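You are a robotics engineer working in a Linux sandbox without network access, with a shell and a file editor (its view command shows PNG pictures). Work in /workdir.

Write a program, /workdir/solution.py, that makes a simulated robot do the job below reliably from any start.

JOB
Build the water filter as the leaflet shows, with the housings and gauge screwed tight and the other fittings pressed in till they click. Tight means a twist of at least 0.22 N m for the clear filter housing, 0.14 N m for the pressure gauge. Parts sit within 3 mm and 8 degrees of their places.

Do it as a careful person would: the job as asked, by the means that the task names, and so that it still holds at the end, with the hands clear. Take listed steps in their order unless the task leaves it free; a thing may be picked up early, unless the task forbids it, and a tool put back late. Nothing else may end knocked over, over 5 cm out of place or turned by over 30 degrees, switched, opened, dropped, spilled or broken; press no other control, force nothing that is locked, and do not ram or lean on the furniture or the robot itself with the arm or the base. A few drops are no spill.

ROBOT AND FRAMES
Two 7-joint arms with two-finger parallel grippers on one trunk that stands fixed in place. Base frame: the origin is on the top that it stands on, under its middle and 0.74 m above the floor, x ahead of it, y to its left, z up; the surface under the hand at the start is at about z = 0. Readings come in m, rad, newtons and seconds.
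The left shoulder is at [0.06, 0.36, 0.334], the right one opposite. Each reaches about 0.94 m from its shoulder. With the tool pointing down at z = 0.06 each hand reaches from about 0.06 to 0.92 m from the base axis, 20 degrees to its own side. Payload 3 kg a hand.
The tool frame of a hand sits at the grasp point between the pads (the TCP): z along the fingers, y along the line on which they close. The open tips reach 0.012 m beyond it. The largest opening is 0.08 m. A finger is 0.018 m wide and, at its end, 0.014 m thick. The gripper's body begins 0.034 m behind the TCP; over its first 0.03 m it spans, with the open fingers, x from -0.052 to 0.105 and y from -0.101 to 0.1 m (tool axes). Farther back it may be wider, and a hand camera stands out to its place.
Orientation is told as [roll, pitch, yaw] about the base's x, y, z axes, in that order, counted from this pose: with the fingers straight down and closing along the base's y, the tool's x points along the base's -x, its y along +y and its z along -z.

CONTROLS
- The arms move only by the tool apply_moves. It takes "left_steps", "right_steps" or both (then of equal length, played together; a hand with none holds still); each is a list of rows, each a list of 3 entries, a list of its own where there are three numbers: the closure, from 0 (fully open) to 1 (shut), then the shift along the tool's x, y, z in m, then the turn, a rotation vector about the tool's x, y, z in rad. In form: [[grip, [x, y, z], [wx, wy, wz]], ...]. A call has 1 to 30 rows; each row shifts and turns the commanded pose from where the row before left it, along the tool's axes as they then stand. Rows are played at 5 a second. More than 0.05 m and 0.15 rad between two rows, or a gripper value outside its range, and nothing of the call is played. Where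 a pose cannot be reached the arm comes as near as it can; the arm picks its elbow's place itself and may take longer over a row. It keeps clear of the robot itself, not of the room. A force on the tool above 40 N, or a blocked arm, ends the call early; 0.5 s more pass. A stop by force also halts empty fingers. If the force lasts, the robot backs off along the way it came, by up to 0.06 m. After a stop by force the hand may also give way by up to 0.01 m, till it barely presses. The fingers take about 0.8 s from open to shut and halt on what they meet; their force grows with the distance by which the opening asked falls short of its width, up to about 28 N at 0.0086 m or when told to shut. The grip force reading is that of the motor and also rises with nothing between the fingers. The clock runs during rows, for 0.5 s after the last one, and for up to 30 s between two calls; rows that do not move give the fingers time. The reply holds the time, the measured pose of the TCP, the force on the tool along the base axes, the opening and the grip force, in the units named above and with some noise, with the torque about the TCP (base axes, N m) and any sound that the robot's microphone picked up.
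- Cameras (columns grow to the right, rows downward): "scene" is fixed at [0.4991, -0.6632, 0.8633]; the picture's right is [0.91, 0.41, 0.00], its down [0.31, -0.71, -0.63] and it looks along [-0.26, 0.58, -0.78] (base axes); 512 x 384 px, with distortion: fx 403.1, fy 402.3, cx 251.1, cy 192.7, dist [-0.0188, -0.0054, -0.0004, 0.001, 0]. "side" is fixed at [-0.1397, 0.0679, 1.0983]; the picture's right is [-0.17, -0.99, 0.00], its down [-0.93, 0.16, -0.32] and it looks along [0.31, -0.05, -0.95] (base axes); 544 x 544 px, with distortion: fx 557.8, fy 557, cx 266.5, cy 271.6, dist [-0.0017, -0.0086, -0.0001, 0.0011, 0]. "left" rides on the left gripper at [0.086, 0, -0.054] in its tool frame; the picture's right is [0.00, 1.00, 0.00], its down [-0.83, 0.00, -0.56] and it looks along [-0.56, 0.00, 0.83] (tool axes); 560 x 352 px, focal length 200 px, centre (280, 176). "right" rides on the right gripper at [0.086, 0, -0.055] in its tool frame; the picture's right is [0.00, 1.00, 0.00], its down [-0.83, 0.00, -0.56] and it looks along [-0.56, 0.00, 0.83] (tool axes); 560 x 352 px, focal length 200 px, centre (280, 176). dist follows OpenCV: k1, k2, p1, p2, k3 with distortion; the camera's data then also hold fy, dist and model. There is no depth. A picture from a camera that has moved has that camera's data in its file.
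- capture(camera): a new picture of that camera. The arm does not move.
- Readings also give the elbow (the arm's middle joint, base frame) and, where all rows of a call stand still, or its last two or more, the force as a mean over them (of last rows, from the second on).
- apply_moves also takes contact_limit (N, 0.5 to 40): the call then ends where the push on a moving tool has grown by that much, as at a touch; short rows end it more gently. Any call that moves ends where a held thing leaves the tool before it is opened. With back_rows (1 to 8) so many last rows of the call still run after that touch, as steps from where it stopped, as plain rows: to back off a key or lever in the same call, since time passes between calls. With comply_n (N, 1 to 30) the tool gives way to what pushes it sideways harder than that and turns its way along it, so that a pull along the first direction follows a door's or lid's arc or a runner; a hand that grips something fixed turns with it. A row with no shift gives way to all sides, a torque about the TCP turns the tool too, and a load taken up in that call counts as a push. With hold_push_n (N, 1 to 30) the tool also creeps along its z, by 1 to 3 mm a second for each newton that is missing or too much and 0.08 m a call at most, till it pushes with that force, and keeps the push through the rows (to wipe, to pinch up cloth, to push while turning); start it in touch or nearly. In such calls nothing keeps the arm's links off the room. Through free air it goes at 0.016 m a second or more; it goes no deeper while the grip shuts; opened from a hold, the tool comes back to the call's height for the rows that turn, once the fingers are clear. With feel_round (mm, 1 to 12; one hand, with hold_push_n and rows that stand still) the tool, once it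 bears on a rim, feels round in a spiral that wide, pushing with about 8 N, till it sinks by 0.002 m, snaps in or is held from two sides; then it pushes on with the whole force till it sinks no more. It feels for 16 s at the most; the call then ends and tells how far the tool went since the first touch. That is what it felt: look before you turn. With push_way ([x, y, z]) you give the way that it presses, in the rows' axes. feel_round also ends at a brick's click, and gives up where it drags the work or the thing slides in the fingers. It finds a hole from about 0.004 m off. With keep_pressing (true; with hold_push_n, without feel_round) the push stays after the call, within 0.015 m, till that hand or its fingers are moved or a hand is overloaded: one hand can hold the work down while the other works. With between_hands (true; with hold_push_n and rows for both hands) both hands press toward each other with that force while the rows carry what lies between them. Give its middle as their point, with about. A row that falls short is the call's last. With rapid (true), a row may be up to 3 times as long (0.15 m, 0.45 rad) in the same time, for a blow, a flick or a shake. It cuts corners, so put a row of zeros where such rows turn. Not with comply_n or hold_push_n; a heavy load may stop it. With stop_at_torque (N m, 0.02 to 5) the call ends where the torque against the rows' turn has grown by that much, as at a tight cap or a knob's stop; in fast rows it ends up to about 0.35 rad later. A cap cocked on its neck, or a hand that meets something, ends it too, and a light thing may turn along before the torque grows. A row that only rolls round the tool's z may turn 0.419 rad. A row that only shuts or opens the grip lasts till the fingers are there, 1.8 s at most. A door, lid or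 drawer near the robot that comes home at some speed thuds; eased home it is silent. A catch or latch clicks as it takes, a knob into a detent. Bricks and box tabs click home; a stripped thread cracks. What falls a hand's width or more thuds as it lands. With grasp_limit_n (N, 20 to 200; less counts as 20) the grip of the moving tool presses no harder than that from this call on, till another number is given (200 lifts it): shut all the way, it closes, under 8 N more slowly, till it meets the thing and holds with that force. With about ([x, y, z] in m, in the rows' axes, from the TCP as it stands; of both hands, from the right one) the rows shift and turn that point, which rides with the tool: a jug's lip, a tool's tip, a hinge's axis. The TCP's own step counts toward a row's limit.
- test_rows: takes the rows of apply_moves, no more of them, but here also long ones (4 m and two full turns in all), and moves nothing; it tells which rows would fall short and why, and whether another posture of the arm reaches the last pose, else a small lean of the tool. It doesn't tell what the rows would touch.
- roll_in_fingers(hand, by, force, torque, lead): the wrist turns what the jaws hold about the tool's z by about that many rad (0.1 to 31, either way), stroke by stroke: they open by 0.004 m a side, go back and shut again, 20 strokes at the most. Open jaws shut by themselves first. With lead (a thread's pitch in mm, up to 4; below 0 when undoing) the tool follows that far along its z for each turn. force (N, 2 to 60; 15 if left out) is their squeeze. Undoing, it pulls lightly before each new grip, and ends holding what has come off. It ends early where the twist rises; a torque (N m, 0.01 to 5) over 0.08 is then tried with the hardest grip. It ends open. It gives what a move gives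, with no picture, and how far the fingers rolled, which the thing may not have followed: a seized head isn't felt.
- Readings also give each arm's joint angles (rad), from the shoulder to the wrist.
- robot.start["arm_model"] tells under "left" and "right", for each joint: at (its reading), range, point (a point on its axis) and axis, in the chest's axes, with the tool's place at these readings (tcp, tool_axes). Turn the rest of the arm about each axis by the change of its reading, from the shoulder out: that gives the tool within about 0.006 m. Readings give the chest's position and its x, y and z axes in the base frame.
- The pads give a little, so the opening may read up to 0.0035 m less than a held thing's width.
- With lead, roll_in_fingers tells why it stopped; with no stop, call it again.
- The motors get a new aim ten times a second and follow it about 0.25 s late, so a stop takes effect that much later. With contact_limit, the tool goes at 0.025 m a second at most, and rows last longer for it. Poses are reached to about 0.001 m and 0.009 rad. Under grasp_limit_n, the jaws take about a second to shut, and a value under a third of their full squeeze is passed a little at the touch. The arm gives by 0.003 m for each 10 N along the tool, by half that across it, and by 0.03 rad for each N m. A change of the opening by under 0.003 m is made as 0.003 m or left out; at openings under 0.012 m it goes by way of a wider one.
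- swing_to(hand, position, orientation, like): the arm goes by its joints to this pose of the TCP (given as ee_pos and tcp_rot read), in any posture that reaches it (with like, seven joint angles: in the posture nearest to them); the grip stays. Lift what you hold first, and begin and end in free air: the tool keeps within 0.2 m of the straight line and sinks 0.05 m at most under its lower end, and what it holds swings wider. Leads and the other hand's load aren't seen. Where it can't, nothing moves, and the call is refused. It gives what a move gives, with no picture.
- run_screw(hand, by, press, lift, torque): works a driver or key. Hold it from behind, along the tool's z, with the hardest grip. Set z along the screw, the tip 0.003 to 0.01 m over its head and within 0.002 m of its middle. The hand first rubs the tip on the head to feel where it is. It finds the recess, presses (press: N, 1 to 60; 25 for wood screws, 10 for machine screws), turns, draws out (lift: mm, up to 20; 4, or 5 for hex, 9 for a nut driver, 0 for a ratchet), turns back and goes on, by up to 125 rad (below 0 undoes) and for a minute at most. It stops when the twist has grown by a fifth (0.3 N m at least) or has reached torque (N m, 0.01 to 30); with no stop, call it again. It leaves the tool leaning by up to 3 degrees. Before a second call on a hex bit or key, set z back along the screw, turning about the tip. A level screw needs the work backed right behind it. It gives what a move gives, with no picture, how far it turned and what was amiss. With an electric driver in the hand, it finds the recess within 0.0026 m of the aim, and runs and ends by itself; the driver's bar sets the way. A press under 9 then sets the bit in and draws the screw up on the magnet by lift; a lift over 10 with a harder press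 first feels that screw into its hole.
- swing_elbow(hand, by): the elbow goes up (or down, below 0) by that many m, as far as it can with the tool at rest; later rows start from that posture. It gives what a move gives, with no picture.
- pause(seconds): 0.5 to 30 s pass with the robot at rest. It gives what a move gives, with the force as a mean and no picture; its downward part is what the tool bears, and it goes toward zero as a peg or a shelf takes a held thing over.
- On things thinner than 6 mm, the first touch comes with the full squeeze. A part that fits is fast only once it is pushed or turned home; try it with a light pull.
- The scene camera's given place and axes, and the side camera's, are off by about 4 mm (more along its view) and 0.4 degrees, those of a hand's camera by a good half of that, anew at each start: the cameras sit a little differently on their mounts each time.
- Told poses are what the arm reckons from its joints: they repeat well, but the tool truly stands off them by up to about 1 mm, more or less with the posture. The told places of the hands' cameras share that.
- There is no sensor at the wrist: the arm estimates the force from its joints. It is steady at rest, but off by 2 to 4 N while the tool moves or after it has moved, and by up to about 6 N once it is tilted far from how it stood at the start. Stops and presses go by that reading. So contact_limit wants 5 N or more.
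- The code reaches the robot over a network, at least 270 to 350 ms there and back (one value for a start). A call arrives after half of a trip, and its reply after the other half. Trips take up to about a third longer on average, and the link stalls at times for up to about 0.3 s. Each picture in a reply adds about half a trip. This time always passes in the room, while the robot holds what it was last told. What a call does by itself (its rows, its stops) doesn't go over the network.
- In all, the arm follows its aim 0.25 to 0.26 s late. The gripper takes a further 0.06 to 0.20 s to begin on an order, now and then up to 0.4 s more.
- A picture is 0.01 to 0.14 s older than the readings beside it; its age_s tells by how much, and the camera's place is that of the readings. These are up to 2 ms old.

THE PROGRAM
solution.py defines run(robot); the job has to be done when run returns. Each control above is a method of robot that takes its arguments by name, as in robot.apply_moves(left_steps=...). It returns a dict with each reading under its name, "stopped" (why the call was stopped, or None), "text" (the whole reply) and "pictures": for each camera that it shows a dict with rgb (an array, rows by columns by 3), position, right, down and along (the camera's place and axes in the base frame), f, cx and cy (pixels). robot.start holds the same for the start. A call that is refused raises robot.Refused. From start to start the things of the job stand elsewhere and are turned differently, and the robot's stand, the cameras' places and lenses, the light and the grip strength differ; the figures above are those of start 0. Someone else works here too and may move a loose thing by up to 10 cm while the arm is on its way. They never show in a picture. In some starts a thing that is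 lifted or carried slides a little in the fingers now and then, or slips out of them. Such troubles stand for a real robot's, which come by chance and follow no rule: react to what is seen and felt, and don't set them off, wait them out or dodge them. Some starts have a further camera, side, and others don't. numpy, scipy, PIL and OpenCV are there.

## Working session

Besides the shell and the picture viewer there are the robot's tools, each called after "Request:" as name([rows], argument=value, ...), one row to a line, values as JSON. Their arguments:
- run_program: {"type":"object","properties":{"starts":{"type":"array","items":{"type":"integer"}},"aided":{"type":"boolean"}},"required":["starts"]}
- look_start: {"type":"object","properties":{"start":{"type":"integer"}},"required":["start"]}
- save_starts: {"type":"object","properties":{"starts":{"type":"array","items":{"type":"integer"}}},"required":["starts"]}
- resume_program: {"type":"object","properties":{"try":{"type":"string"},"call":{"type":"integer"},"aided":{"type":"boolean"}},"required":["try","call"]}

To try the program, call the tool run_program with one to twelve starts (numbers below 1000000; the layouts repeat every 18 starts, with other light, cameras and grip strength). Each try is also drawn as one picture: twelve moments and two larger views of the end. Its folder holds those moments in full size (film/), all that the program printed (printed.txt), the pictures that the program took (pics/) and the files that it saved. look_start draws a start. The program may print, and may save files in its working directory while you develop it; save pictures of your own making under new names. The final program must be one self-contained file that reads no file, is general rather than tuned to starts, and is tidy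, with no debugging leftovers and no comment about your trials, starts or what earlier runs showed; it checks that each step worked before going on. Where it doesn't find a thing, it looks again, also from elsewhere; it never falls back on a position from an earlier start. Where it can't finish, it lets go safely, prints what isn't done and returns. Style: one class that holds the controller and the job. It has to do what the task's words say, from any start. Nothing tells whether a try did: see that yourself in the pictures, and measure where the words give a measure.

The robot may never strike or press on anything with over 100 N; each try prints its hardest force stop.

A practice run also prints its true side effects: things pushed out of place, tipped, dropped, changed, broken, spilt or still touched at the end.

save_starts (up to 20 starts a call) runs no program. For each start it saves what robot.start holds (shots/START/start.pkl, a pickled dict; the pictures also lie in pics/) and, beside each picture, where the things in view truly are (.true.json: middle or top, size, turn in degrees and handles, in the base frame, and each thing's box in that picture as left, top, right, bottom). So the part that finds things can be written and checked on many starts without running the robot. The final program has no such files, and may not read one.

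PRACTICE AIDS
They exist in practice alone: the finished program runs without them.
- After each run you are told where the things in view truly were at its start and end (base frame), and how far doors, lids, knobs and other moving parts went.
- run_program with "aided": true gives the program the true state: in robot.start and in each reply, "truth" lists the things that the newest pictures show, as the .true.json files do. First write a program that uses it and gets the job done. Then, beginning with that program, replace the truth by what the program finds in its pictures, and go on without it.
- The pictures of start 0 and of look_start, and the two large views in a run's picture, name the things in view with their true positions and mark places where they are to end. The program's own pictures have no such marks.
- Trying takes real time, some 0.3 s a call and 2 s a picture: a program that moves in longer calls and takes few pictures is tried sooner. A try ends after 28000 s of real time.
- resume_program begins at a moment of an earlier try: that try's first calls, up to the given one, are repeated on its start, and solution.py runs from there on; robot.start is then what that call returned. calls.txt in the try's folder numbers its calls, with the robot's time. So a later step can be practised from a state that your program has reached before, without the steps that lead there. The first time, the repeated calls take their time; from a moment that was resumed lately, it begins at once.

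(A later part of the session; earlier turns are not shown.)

```bash
cd /workdir; uniq -c runs/033_start237/printed.txt; ls runs/033_start237/pics | grep png | tr '\n' ' '; cat runs/033_start237/pics/$(ls runs/033_start237/pics | grep json | tail -1); echo; cat src/30_vision.py src/32_colour.py; cat tools/elbows.py | head -30
```

```text
      3 The ring step is planned anew: the fingers did not get the ring.
      1 The ring step is planned anew: the ring needs another stance.
      1 The ring step is planned anew: the base is not where it was.
      1 The ring step is planned anew: the ring is not where it was.
      6 The ring step is planned anew: the base is not where it was.
      1 The ring step is planned anew: the ring is not where it was.
      3 The ring step is planned anew: the fingers did not get the ring.
      1 The black step is planned anew: the base is not where it was.
      1 The black step is planned anew: the black is not where it was.
      6 The green step is planned anew: the base is not where it was.
      1 The green step is planned anew: the green did not go in.
     19 The green step is planned anew: the base is not where it was.
      1 Not done: green, housing, housing, housing, elbow, gauge, stopper, knob, spout (the base is not where it was).
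000_left.png 000_right.png 000_scene.png 000_side.png 007_left.png 010_left.png 012_left.png 015_left.png 017_left.png 020_left.png 022_right.png 025_right.png 027_right.png 030_right.png 032_right.png 035_right.png 041_right.png 043_right.png 052_left.png 054_left.png 057_left.png 061_left.png 063_left.png 072_left.png 074_left.png 077_left.png 081_right.png 083_right.png 090_right.png 092_right.png 097_right.png 104_right.png 109_right.png 115_right.png 117_right.png 125_left.png 127_left.png 130_left.png 133_right.png 136_right.png 142_right.png 145_right.png 147_right.png 152_right.png 159_right.png 163_right.png 171_left.png 173_left.png 180_left.png 186_right.png 188_right.png 190_right.png 194_left.png 196_left.png 205_left.png 208_left.png 210_left.png 212_left.png 216_left.png 218_left.png 224_left.png 228_right.png 230_right.png 232_right.png 235_left.png 239_right.png 241_right.png 243_right.png 247_left.png 250_right.png 252_right.png 254_right.png 258_left.png 261_right.png 263_right.png 265_right.png 269_left.png 271_left.png 275_right.png 277_right.png 279_right.png 283_left.png 286_right.png 288_right.png 290_right.png 294_left.png 296_left.png 307_right.png 309_right.png 316_left.png 318_left.png 320_left.png 323_right.png 325_right.png 333_left.png 335_left.png 337_left.png 340_left.png 342_left.png 350_left.png 352_left.png 354_left.png 357_left.png 359_left.png 366_left.png 369_left.png 371_left.png 374_right.png 376_right.png 382_right.png 384_right.png 389_right.png 395_right.png 399_right.png 404_right.png 406_right.png 413_right.png 415_right.png 418_right.png 424_left.png 426_left.png 432_left.png 434_left.png 440_right.png 442_right.png 444_right.png 447_left.png 449_left.png 452_left.png 456_right.png 458_right.png 460_right.png 464_left.png 466_left.png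 472_left.png 474_left.png 479_right.png 481_right.png 483_right.png 486_left.png 488_left.png 492_right.png 494_right.png 496_right.png 499_left.png 501_left.png 506_right.png 508_right.png 510_right.png 513_left.png 515_left.png 519_right.png 521_right.png 523_right.png 526_left.png 528_left.png 533_right.png 535_right.png 537_right.png 540_left.png 542_left.png 546_right.png 548_right.png 550_right.png 553_left.png 555_left.png 562_left.png 564_left.png 570_left.png 572_left.png 576_left.png 606_left.png 608_left.png 613_right.png 615_right.png 617_right.png 620_left.png 622_left.png 626_right.png 628_right.png 630_right.png 633_left.png 635_left.png 639_right.png 641_right.png 644_right.png 647_left.png 649_left.png 653_right.png 655_right.png 657_right.png 660_left.png 662_left.png 666_right.png 668_right.png 670_right.png 673_left.png 676_left.png 682_left.png 684_left.png 690_left.png 692_left.png 696_right.png 698_right.png 700_right.png 703_left.png 705_left.png 709_right.png 711_right.png 713_right.png 717_left.png 719_left.png 723_right.png 725_right.png 727_right.png 730_left.png 732_left.png 736_right.png 738_right.png 740_right.png 743_left.png 745_left.png 749_right.png 751_right.png 754_right.png 757_left.png 759_left.png 763_right.png 765_right.png 767_right.png 770_left.png 772_left.png 778_left.png 780_left.png 786_left.png 788_left.png 793_right.png 795_right.png 797_right.png 800_left.png 802_left.png 806_right.png 808_right.png 810_right.png 813_left.png 815_left.png 819_right.png 821_right.png 823_right.png 826_left.png 828_left.png 832_right.png 835_right.png 837_right.png 840_left.png 842_left.png 846_right.png 848_right.png 850_right.png 853_left.png 855_left.png 859_right.png 861_right.png 863_right.png 866_left.png 868_left.png 874_left.png 876_left.png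 883_left.png 885_left.png 889_right.png 891_right.png 893_right.png 896_left.png 898_left.png 901_left.png 903_left.png {"position": [0.3687, -0.0757, 0.1426], "right": [0.9651, -0.2619, 0.0035], "down": [-0.2171, -0.7926, 0.5697], "along": [-0.1464, -0.5506, -0.8218], "f": 200.2, "cx": 280.0, "cy": 176.0, "age_s": 0.031}


# --------------------------------------------------------- pictures, edges

def camera_pose(view):
    """Where a picture was taken from: the told pose with the camera's found mounting error."""
    return view.told @ view.mount.error


def project(view, points):
    seen = local(camera_pose(view), points)
    return seen[..., :2] / np.maximum(seen[..., 2:], 1e-3) * view.focal + view.centre


def lens_of(view):
    return np.array([[view.focal, 0, view.centre[0]], [0, view.focal, view.centre[1]], [0, 0, 1]])


def sample(image, pixels):
    pixels = np.asarray(pixels, np.float32)
    grid = pixels.reshape(len(pixels), -1, 2)
    values = cv2.remap(image, grid, None, cv2.INTER_LINEAR, borderMode=cv2.BORDER_CONSTANT)
    return values.reshape(pixels.shape[:-1] + image.shape[2:])


def in_sight(view, points, screens=()):
    """Which points lie in the picture, not behind the fingers or the given things."""
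    shown = sample(view.free, project(view, points)) > 0.99
    eye = camera_pose(view)[:3, 3]
    for shape, pose in ((thing.shape, thing.pose) for thing in screens):
        rays, to_middle = points[shown] - eye, carry(pose, shape.middle) - eye
        along = np.clip(rays @ to_middle / np.sum(rays ** 2, 1), 0, 1)
        if len(rays) and np.linalg.norm(rays * along[:, None] - to_middle, axis=1).min() < shape.reach:
            shown[shown] = cast(shape, local(pose, eye), rays @ pose[:3, :3], 0.5 * MM).min(1) > 0.985
    return shown


def trace(view, shape, pose, screens=()):
    """The shown outline of a shape: its points, their pixels, and the outline's normals in the picture."""
    points, tangents, shown = outline(shape, local(pose, camera_pose(view)[:3, 3]))
    points, tangents = carry(pose, points[shown]), tangents[shown] @ pose[:3, :3].T
    if len(points):
        shown = in_sight(view, points, screens)
        points, tangents = points[shown], tangents[shown]
    pixels = project(view, points)
    run = project(view, points + 1e-4 * tangents) - pixels
    return points, pixels, run[:, ::-1] * (1, -1) / (np.linalg.norm(run, axis=1, keepdims=True) + 1e-12)


def find_edges(view, pixels, normals, spread):
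    """Offsets in pixels to the likeliest edge along each normal, and how clear that edge is (0 to 1)."""
    steps = np.arange(-math.ceil(5 * spread) - 3, math.ceil(5 * spread) + 4) * 0.5
    line = pixels[:, None] + steps[None, :, None] * normals[:, None]
    slope_x, slope_y = sample(view.slope_x, line), sample(view.slope_y, line)
    nx, ny = normals[:, None, :1], normals[:, None, 1:]
    across = np.linalg.norm(slope_x * nx + slope_y * ny, axis=2)
    along = np.linalg.norm(slope_y * nx - slope_x * ny, axis=2)
    before, here, after = across[:, :-2], across[:, 1:-1], across[:, 2:]
    faint = sample(view.faint, pixels)[:, None]
    clear = here ** 2 / (here ** 2 + faint ** 2 + 4 * along[:, 1:-1] ** 2) * ((here >= before) & (here > after))
    best = np.argmax(clear * here ** 0.3 * np.exp(-0.5 * (steps[1:-1] / spread) ** 2), axis=1)
    pick = np.arange(len(pixels)), best
    shift = 0.25 * (before[pick] - after[pick]) / np.minimum(before[pick] - 2 * here[pick] + after[pick], -1e-9)
    return steps[1:-1][best] + np.clip(shift, -0.25, 0.25), clear[pick]


def pixel_rates(view, points, normals):
    """How far outline points move along their normals, in pixels, for each metre that they are shifted."""
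    camera = camera_pose(view)
    seen = local(camera, points)
    depth = seen[:, 2:]
    rates = np.hstack([normals, -np.sum(normals * seen[:, :2], 1, keepdims=True) / depth]) * view.focal / depth
    return rates @ camera[:3, :3].T


def make_view(picture, mount, tool, opening):
    """A hand camera's picture with its slopes and the mask of what the gripper leaves free."""
    axes = Rotation.from_matrix(np.column_stack([picture[k] for k in ("right", "down", "along")])).as_matrix()
    rgb = np.asarray(picture["rgb"], np.float32)
    smooth = cv2.GaussianBlur(rgb, (0, 0), 0.7)
    view = Record(told=frame(picture["position"], axes), mount=mount, tool=tool, opening=opening, rgb=smooth,
                  focal=picture["f"], centre=np.array([picture["cx"], picture["cy"]]) - 0.5,
                  slope_x=cv2.Scharr(smooth, -1, 1, 0) / 32, slope_y=cv2.Scharr(smooth, -1, 0, 1) / 32)
    grain = np.percentile(np.linalg.norm(view.slope_x, axis=2), 30)
    view.faint = (2.0 * grain + 0.3 + 0.012 * cv2.GaussianBlur(rgb.mean(2), (0, 0), 3)).astype(np.float32)
    free = np.ones(rgb.shape[:2], np.uint8)
    for box in finger_blocks(opening) + PALM:
        pixels = project(view, carry(tool @ box.pose, CORNERS * box.half))
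        cv2.fillConvexPoly(free, cv2.convexHull(np.clip(pixels, -4000, 4000).astype(np.int32)), 0)
    free = cv2.erode(free, np.ones((2 * mount.doubt + 1,) * 2, np.uint8))
    free[:3] = free[-3:] = free[:, :3] = free[:, -3:] = 0
    view.free = free.astype(np.float32)
    return view


# ---------------------------------------------------------------- colours

# Mean and spread of warmth (red over blue), greenness and lightness, all as logarithms.
TONES = {
    "wood": ((0.53, 0.06, 0.0), (0.10, 0.035, 0.30)),
    "white": ((0.0, 0.0, 0.55), (0.06, 0.03, 0.38)),
    "cream": ((0.23, 0.07, 0.25), (0.07, 0.03, 0.50)),
    "clear": ((-0.33, 0.02, 0.45), (0.09, 0.03, 0.30)),
    "grey": ((-0.23, -0.01, -0.2), (0.06, 0.03, 0.22)),
    "black": ((-0.17, -0.03, -0.9), (0.14, 0.04, 0.45)),
    "azure": ((-0.55, 0.0, -0.15), (0.10, 0.03, 0.28)),
    "blue": ((-1.1, 0.02, -0.15), (0.22, 0.07, 0.45)),
    "red": ((1.0, -0.47, -0.3), (0.28, 0.13, 0.50)),
    "orange": ((0.97, -0.04, -0.15), (0.17, 0.05, 0.35)),
    "green": ((-0.23, 0.46, -0.1), (0.12, 0.10, 0.50)),
}
PALE = ("white", "cream", "clear", "steel")
TONE_LOW, TONE_STEP, TONE_BINS = np.float32([-1.4, -0.6, -1.3]), np.float32([0.025, 0.0125, 0.1]), (110, 92, 23)


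def tone_table():
    """For each colour, how likely a pixel of each tone belongs to it; the last entries are UNSEEN and GLARE."""
    grid = np.indices(TONE_BINS).reshape(3, -1).T * TONE_STEP + TONE_LOW
    odds = {name: (1 + np.sum(((grid - mean) / spread) ** 2, 1) / 12) ** -7.5 / np.prod(spread) ** 0.5
            for name, (mean, spread) in TONES.items()}
    total = sum(odds.values()) + 0.05
    odds["blue"] = odds["blue"] * np.clip(-0.5 - 1.4 * grid[:, 0], 0, 1)
    odds["black"] = odds["black"] + 0.7 * odds["grey"]
    odds["steel"] = odds["white"] + odds["black"] + odds["clear"] + 0.5 * odds["cream"]
    odds["brass"] = total * np.clip(12 * grid[:, 1] - 1.6, 0, 1) * (grid[:, 0] > 0.55)
    return {name: np.float32([*share / total, 0, 0.85 * (name in PALE)]) for name, share in odds.items()}


TONE_TABLE = tone_table()
UNSEEN = int(np.prod(TONE_BINS))
GLARE = UNSEEN + 1


def colour_cast(warmth, greenness, weight):
    """The shift of warmth and greenness that best explains the pixels as table, boards and white things."""
    span, step = (np.arange(-40, 41), np.arange(-20, 21)), TONE_STEP[:2]
    counts = np.histogram2d(warmth.ravel() / step[0], greenness.ravel() / step[1], weights=weight.ravel(),
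                            bins=(np.arange(-56.5, 57), np.arange(-28.5, 29)))[0]
    grid = np.stack(np.meshgrid(*span, indexing="ij"), -1) * step
    likely = sum(np.exp(-0.5 * np.sum(((grid - TONES[name][0][:2]) / TONES[name][1][:2]) ** 2, -1)) * share
                 for name, share in (("white", 1), ("wood", 0.6), ("azure", 0.6), ("grey", 0.3)))
    fit = cv2.matchTemplate(np.float32(counts), np.float32(np.log1p(likely / 0.05)), cv2.TM_CCORR)
    return (np.unravel_index(fit.argmax(), fit.shape) - np.array([16, 8])) * step


def tone_map(view):
    """Each pixel's entry in the tone table. Lightness is told against the table top round about."""
    def blurred(image):
        small = cv2.resize(np.float32(image), None, fx=1 / 16, fy=1 / 16, interpolation=cv2.INTER_AREA)
        return cv2.GaussianBlur(small, (0, 0), 4) + 0.01 * small.mean() + 1e-9

    def near(name):
        (warm, green, _), (spread, _, _) = TONES[name]
        return (np.abs(warmth - warm) < 1.4 * spread) & (np.abs(greenness - green) < 0.06)

    red, green, blue = cv2.split(np.log(view.rgb + 2))
    light = (red + green + blue) / 3 - math.log(140)
    warmth, greenness = red - blue + 0.09 * light, green - (red + blue) / 2
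    clipped = view.rgb > 0.95 * cv2.blur(view.rgb, (5, 5)).max((0, 1)).clip(210)
    weight = (~clipped.any(2) * (2 - view.free))[::4, ::4]
    cast_warmth, cast_greenness = colour_cast(warmth[::4, ::4], greenness[::4, ::4], weight)
    lost_red = clipped[..., 0] * 2 * np.maximum(greenness - float(cast_greenness) - 0.06, 0)
    warmth, greenness = warmth - float(cast_warmth) + lost_red, greenness - float(cast_greenness) - lost_red / 2
    known = {name: near(name) * view.free * share for name, share in (("wood", 1), ("azure", 1), ("white", 0.05))}
    usual = blurred(sum(mask * (light - TONES[name][0][2]) for name, mask in known.items()))
    light -= cv2.resize(usual / blurred(sum(known.values())), light.shape[::-1])
    bins = [np.int32((value - low) / step + 0.5)
            for value, low, step in zip((warmth, greenness, light), TONE_LOW, TONE_STEP)]
    tones = np.ravel_multi_index(bins, TONE_BINS, mode="clip")
    tones[clipped[..., 1] & (np.abs(warmth) < 0.2)] = GLARE
    return np.where(view.free > 0, tones, UNSEEN).astype(np.int32)


def tones_at(view, points):
    pixels = np.int32(project(view, points).clip(0, np.array(view.tones.shape[::-1]) - 1) + 0.5)
    return view.tones[pixels[..., 1], pixels[..., 0]]
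from lib import *
def cases(name,want=lambda c:1):
    for i,c in enumerate(pickle.load(open('/workdir/view/elbows.pkl','rb'))):
        c=Record(**c,i=i)
        if c.name!=name or not want(c): continue
        def full(a):
            if isinstance(a,list): return [full(x) for x in a]
            if isinstance(a,tuple) and len(a) and isinstance(a[0],str):
                if a[0]=='thing': return make_thing(*a[1:])
                p=c.pics[a[1]]; p={**p,'rgb':cv2.imdecode(p['rgb'],1)}; v=read_view(p,Record(error=a[2],doubt=3),a[3],a[4]); v.raw=p['rgb']; return v
            return a
        c.args=[full(a) for a in c.args]; yield c
def yaw_err(P,t): return (azimuth_of(P[:3,0])/DEG-t['yaw'])%360-180
def grid(ims,n,f='/tmp/p.png'):
    while len(ims)%n: ims.append(ims[0]*0)
    cv2.imwrite(f,np.vstack([np.hstack(ims[i:i+n]) for i in range(0,len(ims),n)])[...,::-1])
```

View /workdir/runs/033_start237/film.png

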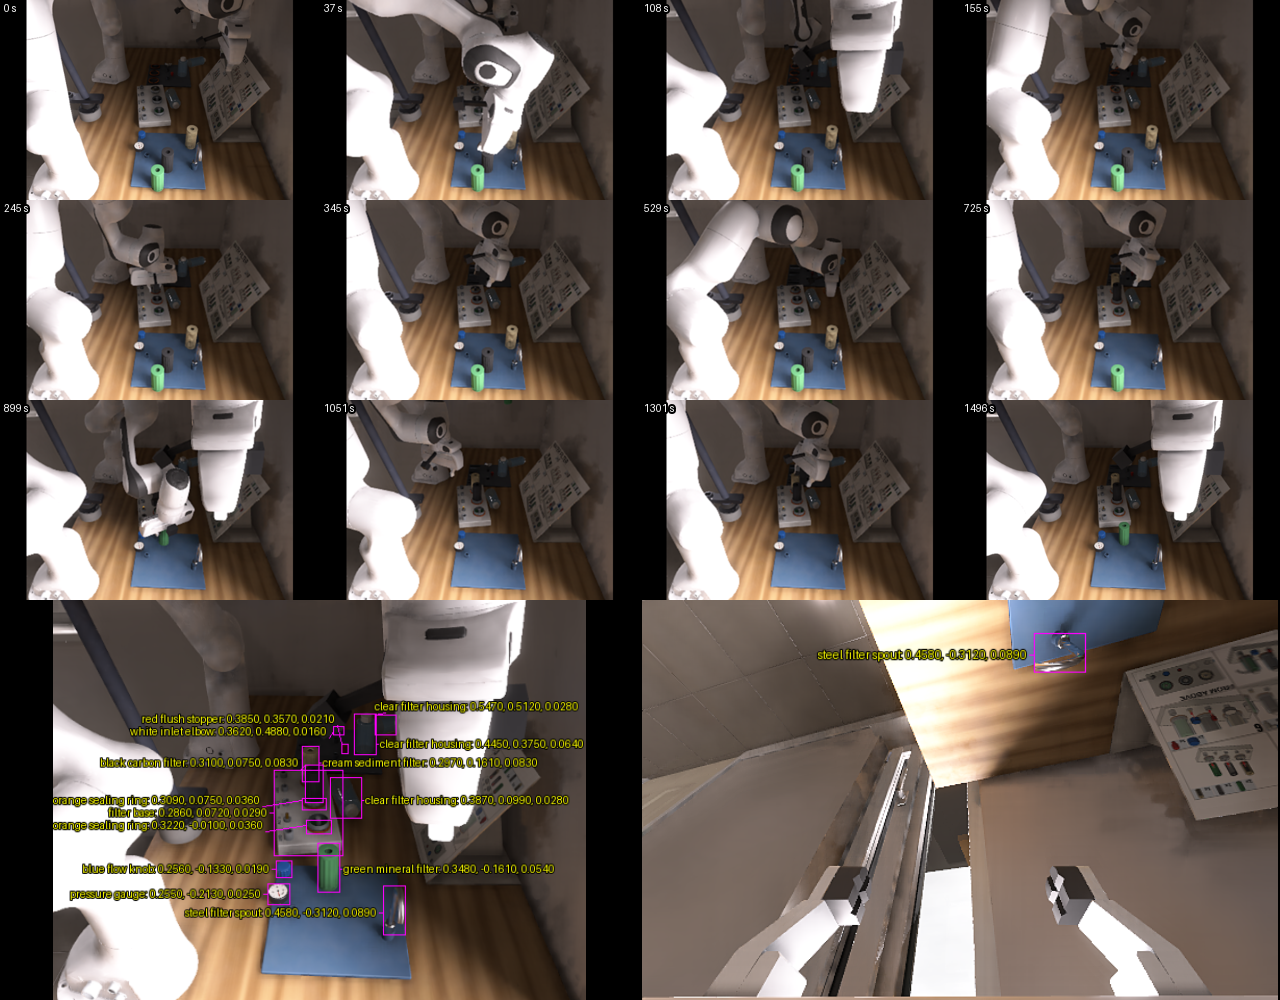

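Request:
save_starts(starts=[237])

```text
shots/237: start.pkl, pics/000_scene.true.json, pics/000_right.true.json, pics/000_left.true.json, pics/000_side.true.json
```

```bash
cd /workdir; sed -n 1,25p src/34_search.py; sed -n 44,290p src/34_search.py; cat tools/lib.py | head -40; cat tools/data.py | head -40; ls tools
```

```text
# --------------------------------------------------------- finding things

CLEAR_SCORE = {"base": 1.5, "leaflet": 1.6, "grey board": 1.3, "blue board": 1.45, "spout": 1.45, "elbow": 1.5,
               "stopper": 1.55}
PLAIN = ("white", "steel", "black")
MOUNT_DOUBT = (0.003, 0.003)


def grain_map(view):
    """How strongly, and along which doubled angle, edges run near each pixel."""
    xx, yy, xy = (cv2.transform(a * b, np.ones((1, 3))) for a, b in
                  ((view.slope_x, view.slope_x), (view.slope_y, view.slope_y), (view.slope_x, view.slope_y)))
    scale = view.free / (1.3 * cv2.GaussianBlur(xx + yy, (0, 0), 2.5) + 2 * view.faint ** 2)
    return cv2.GaussianBlur(cv2.merge([(yy - xx) * scale, -2 * xy * scale]), (0, 0), 1.2)


def read_view(picture, mount, tool, opening):
    view = make_view(picture, mount, tool, opening)
    view.tones, view.grain = tone_map(view), grain_map(view)
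    return view


@functools.lru_cache(None)
                  colours=colours[picks], main_colour=main, hull=np.vstack([faces.points[::4], rims]), rims=rims,
                  rim_ways=shape.tangents[::stride], ways=ways / np.linalg.norm(ways, axis=1)[:, None], open_to=open_to,
                  spine=spine, side_rod=side_rod)


def rate_poses(kind, poses, views):
    """How well the colours and edges of the views agree with the thing at each pose; about 1 at best."""
    shape, probe = SHAPES[kind], probes(kind)
    total, weight = np.zeros(len(poses)), np.full(len(poses), 1e-6)
    tangents = np.float32(np.vstack([probe.rim_ways] + [shape.axis[probe.side_rod]] * 2).T)
    for view in views:
        height, width = view.tones.shape
        seen = inverse(camera_pose(view))[:3] @ poses
        eyes = np.float32(-np.einsum("nij,ni->nj", seen[:, :, :3], seen[:, :, 3]))
        turns, shifts = np.split(np.float32(lens_of(view) @ seen), [3], axis=2)

        def places(points):
            x, y, z = (turns @ np.float32(points) + shifts).transpose(1, 0, 2)
            x, y = x / np.maximum(z, 1e-3), y / np.maximum(z, 1e-3)
            return x, y, np.int32(y.clip(0, height - 1) + 0.5) * width + np.int32(x.clip(0, width - 1) + 0.5)

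        tones = view.tones.ravel()[places(probe.points.T)[2]]
        facing = np.maximum(eyes @ probe.normals.T - np.sum(probe.points * probe.normals, 1), 0) * probe.weights
        match = np.empty(tones.shape, np.float32)
        for colour in set(probe.colours):
            match[:, probe.colours == colour] = TONE_TABLE[colour][tones[:, probe.colours == colour]]
        shown = facing * (tones != UNSEEN) / (facing.sum(1, keepdims=True) + 1e-9)

        across = np.cross(shape.axis, eyes[:, None] - shape.start)
        across = (across * (shape.radius / (np.linalg.norm(across, axis=2) + 1e-9))[..., None])[:, probe.side_rod]
        edges = np.concatenate([np.broadcast_to(probe.rims, (len(poses),) + probe.rims.shape),
                                probe.spine + across, probe.spine - across], 1)
        x, y, index = places(edges.transpose(0, 2, 1))
        dx, dy, dz = (turns @ tangents).transpose(1, 0, 2)
        dx, dy = dx - x * dz, dy - y * dz
        run = np.hypot(dx, dy) + 1e-9
        grain = view.grain.reshape(-1, 2)[index]
        along = (grain[..., 0] * (dx * dx - dy * dy) + grain[..., 1] * 2 * dx * dy) / run ** 2
        run[:, :len(probe.rims)] *= probe.open_to[np.argmax((eyes - shape.middle) @ probe.ways.T, 1)]

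        nearness = 1 / np.linalg.norm(eyes - shape.middle, axis=1).clip(0.15) ** 2
        run /= run.sum(1, keepdims=True)
        total += nearness * (0.5 * np.sum(shown * match, 1) + np.sum(run * along, 1))
        weight += nearness * (0.1 + 0.9 * np.maximum(shown.sum(1), 0.9 * np.sum(run * view.free.ravel()[index], 1)))
    return total / weight


def floor_under(points, things):
    """The height of the base's deck for points over it, else that of the table."""
    bases = [thing for thing in things if thing.kind == "base"]
    return DECK * MM * (room_round(bases, points * (1, 1, 0) + 0.02 * Z, 0.005) < 0.005)


def twins_of(kind, things):
    """The middles of the known things that could be taken for one of this kind."""
    return [middle_of(thing) for thing in things if thing.kind == kind or {thing.kind, kind} == set(SOCKETS)]


def silhouette(view, pose, points):
    """The pixels within the outline of a solid made of the points, and a little beyond."""
    points, mask = carry(pose, points), np.zeros_like(view.free)
    pixels = np.int32(project(view, points[local(camera_pose(view), points)[:, 2] > 0.03]))
    if len(pixels):
        cv2.fillConvexPoly(mask, cv2.convexHull(pixels), 1)
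    return cv2.dilate(mask, np.ones((3, 3))) > 0


def screened(view, things, kinds=("housing", *COLLARS)):
    """A view in which the things of these kinds are blanked out."""
    free = view.free.copy()
    for thing in things:
        if thing.kind in kinds:
            free[silhouette(view, thing.pose, probes(thing.kind).hull)] = 0
    blanked = dict(free=free, tones=np.where(free > 0, view.tones, UNSEEN), grain=view.grain * free[..., None])
    return Record(**{**vars(view), **blanked})


def streak_map(view):
    shade = np.uint8(45 * np.log(view.rgb + 8))
    return (cv2.absdiff(shade, cv2.medianBlur(shade, 21)).max(2).clip(5, 15) - np.float32(5)) / 10


def telltale_map(view, kind, others):
    """How much each pixel beside the bulky things looks like the thing, by its colour or the spout's streaks.

    On the white base, a plain part shows by being dark or streaky.
    """
    colour, bare = probes(kind).main_colour, screened(view, others, ("housing", "leaflet", *COLLARS)).free
    image = TONE_TABLE[colour][view.tones]
    if kind == "spout":
        image = cv2.blur(np.sqrt(image) * streak_map(view), (3, 3))
    for base in (thing for thing in others if thing.kind == "base" and colour in PLAIN):
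        inside = silhouette(view, base.pose, (CORNERS * (146, 71, DECK / 2) + DECK / 2 * Z) * MM)
        image[inside] = np.maximum(cv2.blur(streak_map(view), (5, 5)), TONE_TABLE["black"][view.tones])[inside]
        collars = [circle(24, z, 8) + np.append(place, 0) * MM for place in COLLARS.values() for z in (DECK, 51)]
        bare[inside if kind in FURNITURE else silhouette(view, base.pose, np.vstack(collars))] = 0
    return cv2.merge([(image + 2 * (kind == "gauge") * TONE_TABLE["brass"][view.tones]) * bare, bare])


def ballot(kind, views, low, high, others, step, heights):
    """A grid of points over an area, and for each how well the views agree that the thing is there."""
    columns, rows = size = tuple(np.int32((np.subtract(high, low)[:2]) / step) + 1)
    spots = np.stack(np.meshgrid(low[0] + step * np.arange(columns), low[1] + step * np.arange(rows), heights), -1)
    tally = np.zeros((rows, columns, len(heights), 2), np.float32)
    for view in views:
        image, camera = telltale_map(view, kind, others), lens_of(view) @ inverse(camera_pose(view))[:3]
        for k, height in enumerate(heights):
            plane = camera @ np.array([[step, 0, low[0]], [0, step, low[1]], [0, 0, height], [0, 0, 1]])
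            tally[:, :, k] += cv2.warpPerspective(image, plane, size, flags=cv2.WARP_INVERSE_MAP | cv2.INTER_LINEAR)
    return spots, tally[..., 0] / (tally[..., 1] + 0.5)


def lying_poses(kind, views, low, high, others):
    """Guesses for the spout lying flat: for each way round, where its hook covers the most votes."""
    step, poses = 0.003, []
    if kind == "spout":
        spots, votes = ballot(kind, views, low, high, others, step, [0.012])
        for heading, side in itertools.product(spins(90), (-1, 1)):
            axes = heading @ turn(side * math.pi / 2 * X)
            line = np.int32(np.round(probes(kind).spine @ axes[:2].T / step))
            cover = sum(np.roll(votes, (-y, -x), (0, 1)) for x, y in line)
            poses.append(frame(spots.reshape(-1, 3)[cover.argmax()], axes))
    return poses


def patches(kind, views, low, high, others):
    """Yields clusters of points with many votes for the thing, the likeliest first."""
    reach = SHAPES[kind].reach
    step, top = max(0.003, reach / 15), 1.6 * min(reach, 0.06)
    heights = np.arange(0.005, top + DECK * MM * (kind not in FURNITURE), top / 8)
    spots, votes = ballot(kind, views, low, high, others, step, heights)
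    votes **= 2
    likely = votes > 0.05
    votes[likely] *= room_round([t for t in others if "board" not in t.kind], spots[likely]) > 0.004
    votes[likely] *= spots[likely][:, 2] < floor_under(spots[likely], others) + top
    for twin in twins_of(kind, others):
        votes *= np.linalg.norm(spots[..., :2] - twin[:2], axis=3) > (0.14 if kind in SOCKETS else 0.04)
    wider = cv2.getStructuringElement(cv2.MORPH_ELLIPSE, (2 * int(1.1 * reach / step) + 1,) * 2)
    peaks = cv2.morphologyEx(cv2.GaussianBlur(votes, (0, 0), 0.25 * reach / step), cv2.MORPH_TOPHAT, wider).max(2)
    while peaks.max() > 0.005:
        away = np.linalg.norm(spots[..., 0, :2] - spots[np.unravel_index(peaks.argmax(), peaks.shape)][0, :2], axis=2)
        peaks[away < reach] = 0
        yield spots[away < 0.8 * reach].reshape(-1, 3), votes[away < 0.8 * reach].ravel().astype(float) ** 2 + 1e-9


def scatter(kind, spots, votes, count, others, dice):
    """Random poses of a thing at rest that pass through the spots."""
    probe = probes(kind)
    yaw, spin = dice.uniform(-math.pi, math.pi, (2, count))
    draw = dice.random(count) * (kind not in FURNITURE)
    tilt = np.where(draw < 0.25, 0, np.where(draw < 0.65, math.pi / 2, np.arccos(dice.uniform(-1, 1, count))))
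    spin = np.where(draw < 0.65, np.sign(spin) * tilt, spin)
    yaw = yaw / 5 - math.pi / 2 if kind in FURNITURE and kind != "base" else yaw
    poses = np.tile(np.eye(4), (count, 1, 1))
    poses[:, :3, :3] = Rotation.from_euler("ZYZ", np.column_stack([yaw, tilt, spin])).as_matrix()
    anchors = dice.choice(probe.points[probe.colours == probe.main_colour], (12, count)).mean(0)
    through = dice.choice(spots, (12, count), p=votes / votes.sum()).mean(0)
    poses[:, :3, 3] = through - np.einsum("nij,nj->ni", poses[:, :3, :3], anchors)
    poses[:, 2, 3] += floor_under(through, others) + dice.uniform(0, 0.016, count) - foot_of(kind, poses)
    poses[:, 2, 3] *= kind not in FURNITURE
    return poses


def foot_of(kind, poses):
    return (poses[..., 2, :3] @ probes(kind).hull.T).min(-1) + poses[..., 2, 3]


def landmarks(kind, poses):
    """Points of a thing that tell its poses apart, whatever its turn about a round axis."""
    marks = SHAPES[kind].middle + 0.7 * SHAPES[kind].reach * np.array([Z, -Z] + [X] * (kind not in ROUND))
    return (poses[:, :3, :3] @ marks.T + poses[:, :3, 3:]).reshape(len(poses), -1)


def climb(kind, poses, rate, dice, keep=15, rounds=11):
    """Improves the best of the poses by ever smaller random steps. Gives a few unlike ones, the best first."""
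    shape, flat = SHAPES[kind], kind in FURNITURE
    scores = rate(poses)
    for stage in np.linspace(0, 1, rounds):
        marks, open_scores, best = landmarks(kind, poses), scores.copy(), []
        while len(best) < keep * 0.2 ** stage and np.isfinite(open_scores.max()):
            best.append(open_scores.argmax())
            open_scores[np.linalg.norm(marks - marks[best[-1]], axis=1) < 0.6 * shape.reach] = -np.inf
        poses, scores = poses[best], scores[best]
        if stage == 1:
            return poses
        young = np.repeat(poses, 14 * keep // max(len(poses), keep // 3), 0)
        steps = 0.25 * 0.25 ** stage * dice.standard_t(3, (len(young), 6)) * (dice.random((len(young), 6)) < 0.6)
        steps *= (0.08, 0.08, 0, 0, 0, 0.5) if flat else np.append(shape.half.clip(0.012, 0.04), (1.3, 1.3, 1.3))
        change = np.tile(np.eye(4), (len(young), 1, 1))
        change[:, :3, :3] = Rotation.from_rotvec(steps[:, 3:]).as_matrix()
        pivots = dice.choice(probes(kind).points, (2, len(young))).mean(0)
        change[:, :3, 3] = steps[:, :3] + pivots - np.einsum("nij,nj->ni", change[:, :3, :3], pivots)
        young = young @ change
        poses, scores = np.concatenate([poses, young]), np.concatenate([scores, rate(young)])


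def leeway(shift, spin, axes=np.eye(3)):
    """How far a pose may be off: metres along and radians about the given axes."""
    return np.kron(np.eye(2), axes) * np.concatenate([np.ones(3) * shift, np.ones(3) * spin])


def refine(sightings, spreads=(2.5, 2, 1.5, 1, 1), mounts=()):
    """Moves things, and camera mounts, within their leeway till their outlines lie on the pictures' edges.

    A sighting is a view and a thing with shape, pose, leeway and screens. Each thing is also given
    `fit`, the share of its outline that lies on an edge, and `shown`, the length of that outline.
    """
    things = list({id(thing): thing for _, thing in sightings}.values())
    columns = {id(item): 6 * k + np.arange(6) for k, item in enumerate(things + list(mounts))}
    moved = np.zeros(6 * len(columns))
    for spread in spreads:
        stiffness, pull = np.eye(len(moved)), -moved
        for thing in things:
            thing.fit, thing.shown = 0.0, 1e-9
        for view, thing in sightings:
            points, pixels, normals = trace(view, thing.shape, thing.pose, thing.screens)
            if len(points) < 4:
                continue
            offsets, clear = find_edges(view, pixels, normals, spread)
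            rates, camera = pixel_rates(view, points, normals), camera_pose(view)
            slopes = np.hstack([rates, np.cross(points - middle_of(thing), rates)]) @ thing.leeway
            index = columns[id(thing)]
            if id(view.mount) in columns:
                turning = np.cross(points - camera[:3, 3], rates)
                slopes = np.hstack([slopes, -np.hstack([rates, turning]) @ leeway(*MOUNT_DOUBT, camera[:3, :3])])
                index = np.concatenate([index, columns[id(view.mount)]])
            weights = clear / (1 + (offsets / (0.6 * spread)) ** 2) ** 2 / (0.5 + spread) ** 2
            weights *= min(1, 150 / len(points))
            stiffness[np.ix_(index, index)] += slopes.T @ (slopes * weights[:, None])
            pull[index] += slopes.T @ (weights * offsets)
            zoom = np.linalg.norm(rates, axis=1) * MM
            thing.fit += np.sum(zoom * clear / (1 + (offsets / (0.8 + 0.3 * zoom)) ** 4))
            thing.shown += zoom.sum()
        step = np.linalg.solve(stiffness, pull)
        moved += step
        for thing in things:
            change = thing.leeway @ step[columns[id(thing)]]
            thing.pose = shifted(turned(thing.pose, turn(change[3:]), middle_of(thing)), change[:3])
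            thing.fit /= thing.shown
        for mount in mounts:
            change = leeway(*MOUNT_DOUBT) @ step[columns[id(mount)]]
            mount.error = mount.error @ frame(change[:3], turn(change[3:]))


def make_thing(kind, pose, play=None, screens=()):
    return Record(kind=kind, shape=SHAPES[kind], pose=pose, leeway=play, screens=list(screens), fit=0.0, shown=0.0)

import glob as _g
for _f in sorted(_g.glob('/workdir/src/[1-5]*.py')): exec(compile(open(_f).read(),_f,'exec'))
from data import *
def tool_of(read,h): return frame(read[h+'_ee_pos'],Rotation.from_euler('xyz',read[h+'_tcp_rot']).as_matrix()@DOWN)
def new_mount(): return Record(error=np.eye(4),doubt=8,white=np.ones(3))
def views_of(shots,mounts=None):
    mounts=mounts or {h:new_mount() for h in ('left','right')}
    out=[]
    for s in shots:
        v=make_view(s['pic'],mounts[s['h']],tool_of(s['read'],s['h']),s['read'][s['h']+'_opening']); v.raw=s['pic']['rgb']; v.h=s['h']; v.truth=s.get('truth'); out.append(v)
    return out
def draw(view,items,scale=3,box=None,gain=None,col=(255,255,0)):
    P=[trace(view,sh,po)[1] for sh,po in items]
    if box is None:
        A=np.vstack(P)
        if not len(A): return np.zeros((8,8,3),np.uint8)
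        box=[max(0,int(A[:,0].min()-8)),max(0,int(A[:,1].min()-8)),int(A[:,0].max()+9),int(A[:,1].max()+9)]
    im=view.raw[box[1]:box[3],box[0]:box[2]].astype(np.float32)
    if scale>50: scale=scale/max(im.shape[:2])
    im=np.clip(im*(gain or 240/np.percentile(im,99.5)),0,255).astype(np.uint8)
    im=cv2.resize(im,None,fx=scale,fy=scale,interpolation=cv2.INTER_CUBIC)
    for p in np.vstack(P) if P else []:
        cv2.circle(im,tuple(np.round(((p-box[:2]+0.5)*scale-0.5)*16).astype(int).tolist()),10,col,-1,cv2.LINE_AA,4)
    return im
def cal_views(s):
    c=pickle.load(open('/workdir/view/cal.pkl','rb'))[s]
    m={h:new_mount() for h in ('left','right')}
    for h in m: m[h].error=c[h]; m[h].doubt=3
    return views_of(load(s)['shots'],m),c['base']
PAL=dict(wood=(120,80,30),white=(255,255,255),cream=(255,255,120),clear=(120,230,255),grey=(110,110,110),black=(0,0,0),azure=(70,100,160),blue=(0,0,255),red=(255,0,0),orange=(255,140,0),green=(0,220,0))
def labels(v):
    T=dict(TONE_TABLE); T['black']=T['black']-0.7*T['grey']
    rest=1-sum(T[n] for n in PAL)
    L=sum(T[n][:,None]*np.array(c) for n,c in PAL.items())+rest[:,None]*np.array((200,0,200))
    return L.clip(0,255).astype(np.uint8)[v.tones]
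DECKPTS=np.array([(x,y,34) for x in (-125,-43,43,125) for y in (-15,10,55)])*MM
def col_views(s):
    W,B=cal_views(s)
    for V in (W[:6],W[6:]):
        for v in V: v.tones=tone_map(v); v.grain=grain_map(v)
import pickle,glob,numpy as np,cv2
def load(s): return pickle.load(open(glob.glob(f'/workdir/runs/00[56]_start{s}/shots.pkl')[0],'rb'))
def mont(ims,path,c=3,s=1.0,rot=False):
    ims=[cv2.resize(np.ascontiguousarray(i[::-1,::-1] if rot else i),None,fx=s,fy=s,interpolation=cv2.INTER_CUBIC if s>1 else cv2.INTER_AREA) for i in ims]
    h=max(i.shape[0] for i in ims);w=max(i.shape[1] for i in ims)
    M=np.zeros((h*((len(ims)+c-1)//c),w*min(c,len(ims)),3),np.uint8)
    for k,i in enumerate(ims): M[k//c*h:k//c*h+i.shape[0],k%c*w:k%c*w+i.shape[1]]=i
    cv2.imwrite(path,M[...,::-1])
def truth(s):
    d=load(s); th={}
    for sh in d['shots']:
        for t in sh['truth']: th[(t['name'],tuple(np.round(t['centre'],2)))]=t
    return list(th.values())
_a.py
b.sh
bad.sh
basic.py
build.sh
callset.py
crop.py
data.py
dropview.py
ed.py
elbows.py
ends.py
exp.py
exp_drop.py
exp_drop2.py
exp_drop3.py
fits.py
held.py
heldset.py
l.sh
lib.py
m_all.py
m_base.py
m_cal.py
m_pad.py
m_parts.py
m_spout.py
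measure.py
mixview.py
mont.py
par.sh
pics.py
replay.py
rings.py
s.sh
scores.py
seatmap.py
show.py
snap.py
solution_027.txt
solution_032.txt
solution_033.txt
t.py
t_cal.py
t_drop.py
t_find.py
t_held.py
t_held.sh
t_ik.py
t_mix.py
t_nudge.py
t_pairs.py
t_pairs.sh
t_plan.py
t_probe.py
t_search.py
t_snap.py
t_track.py
top.py
trackset.py
truths.py
ts.sh
why.py
```

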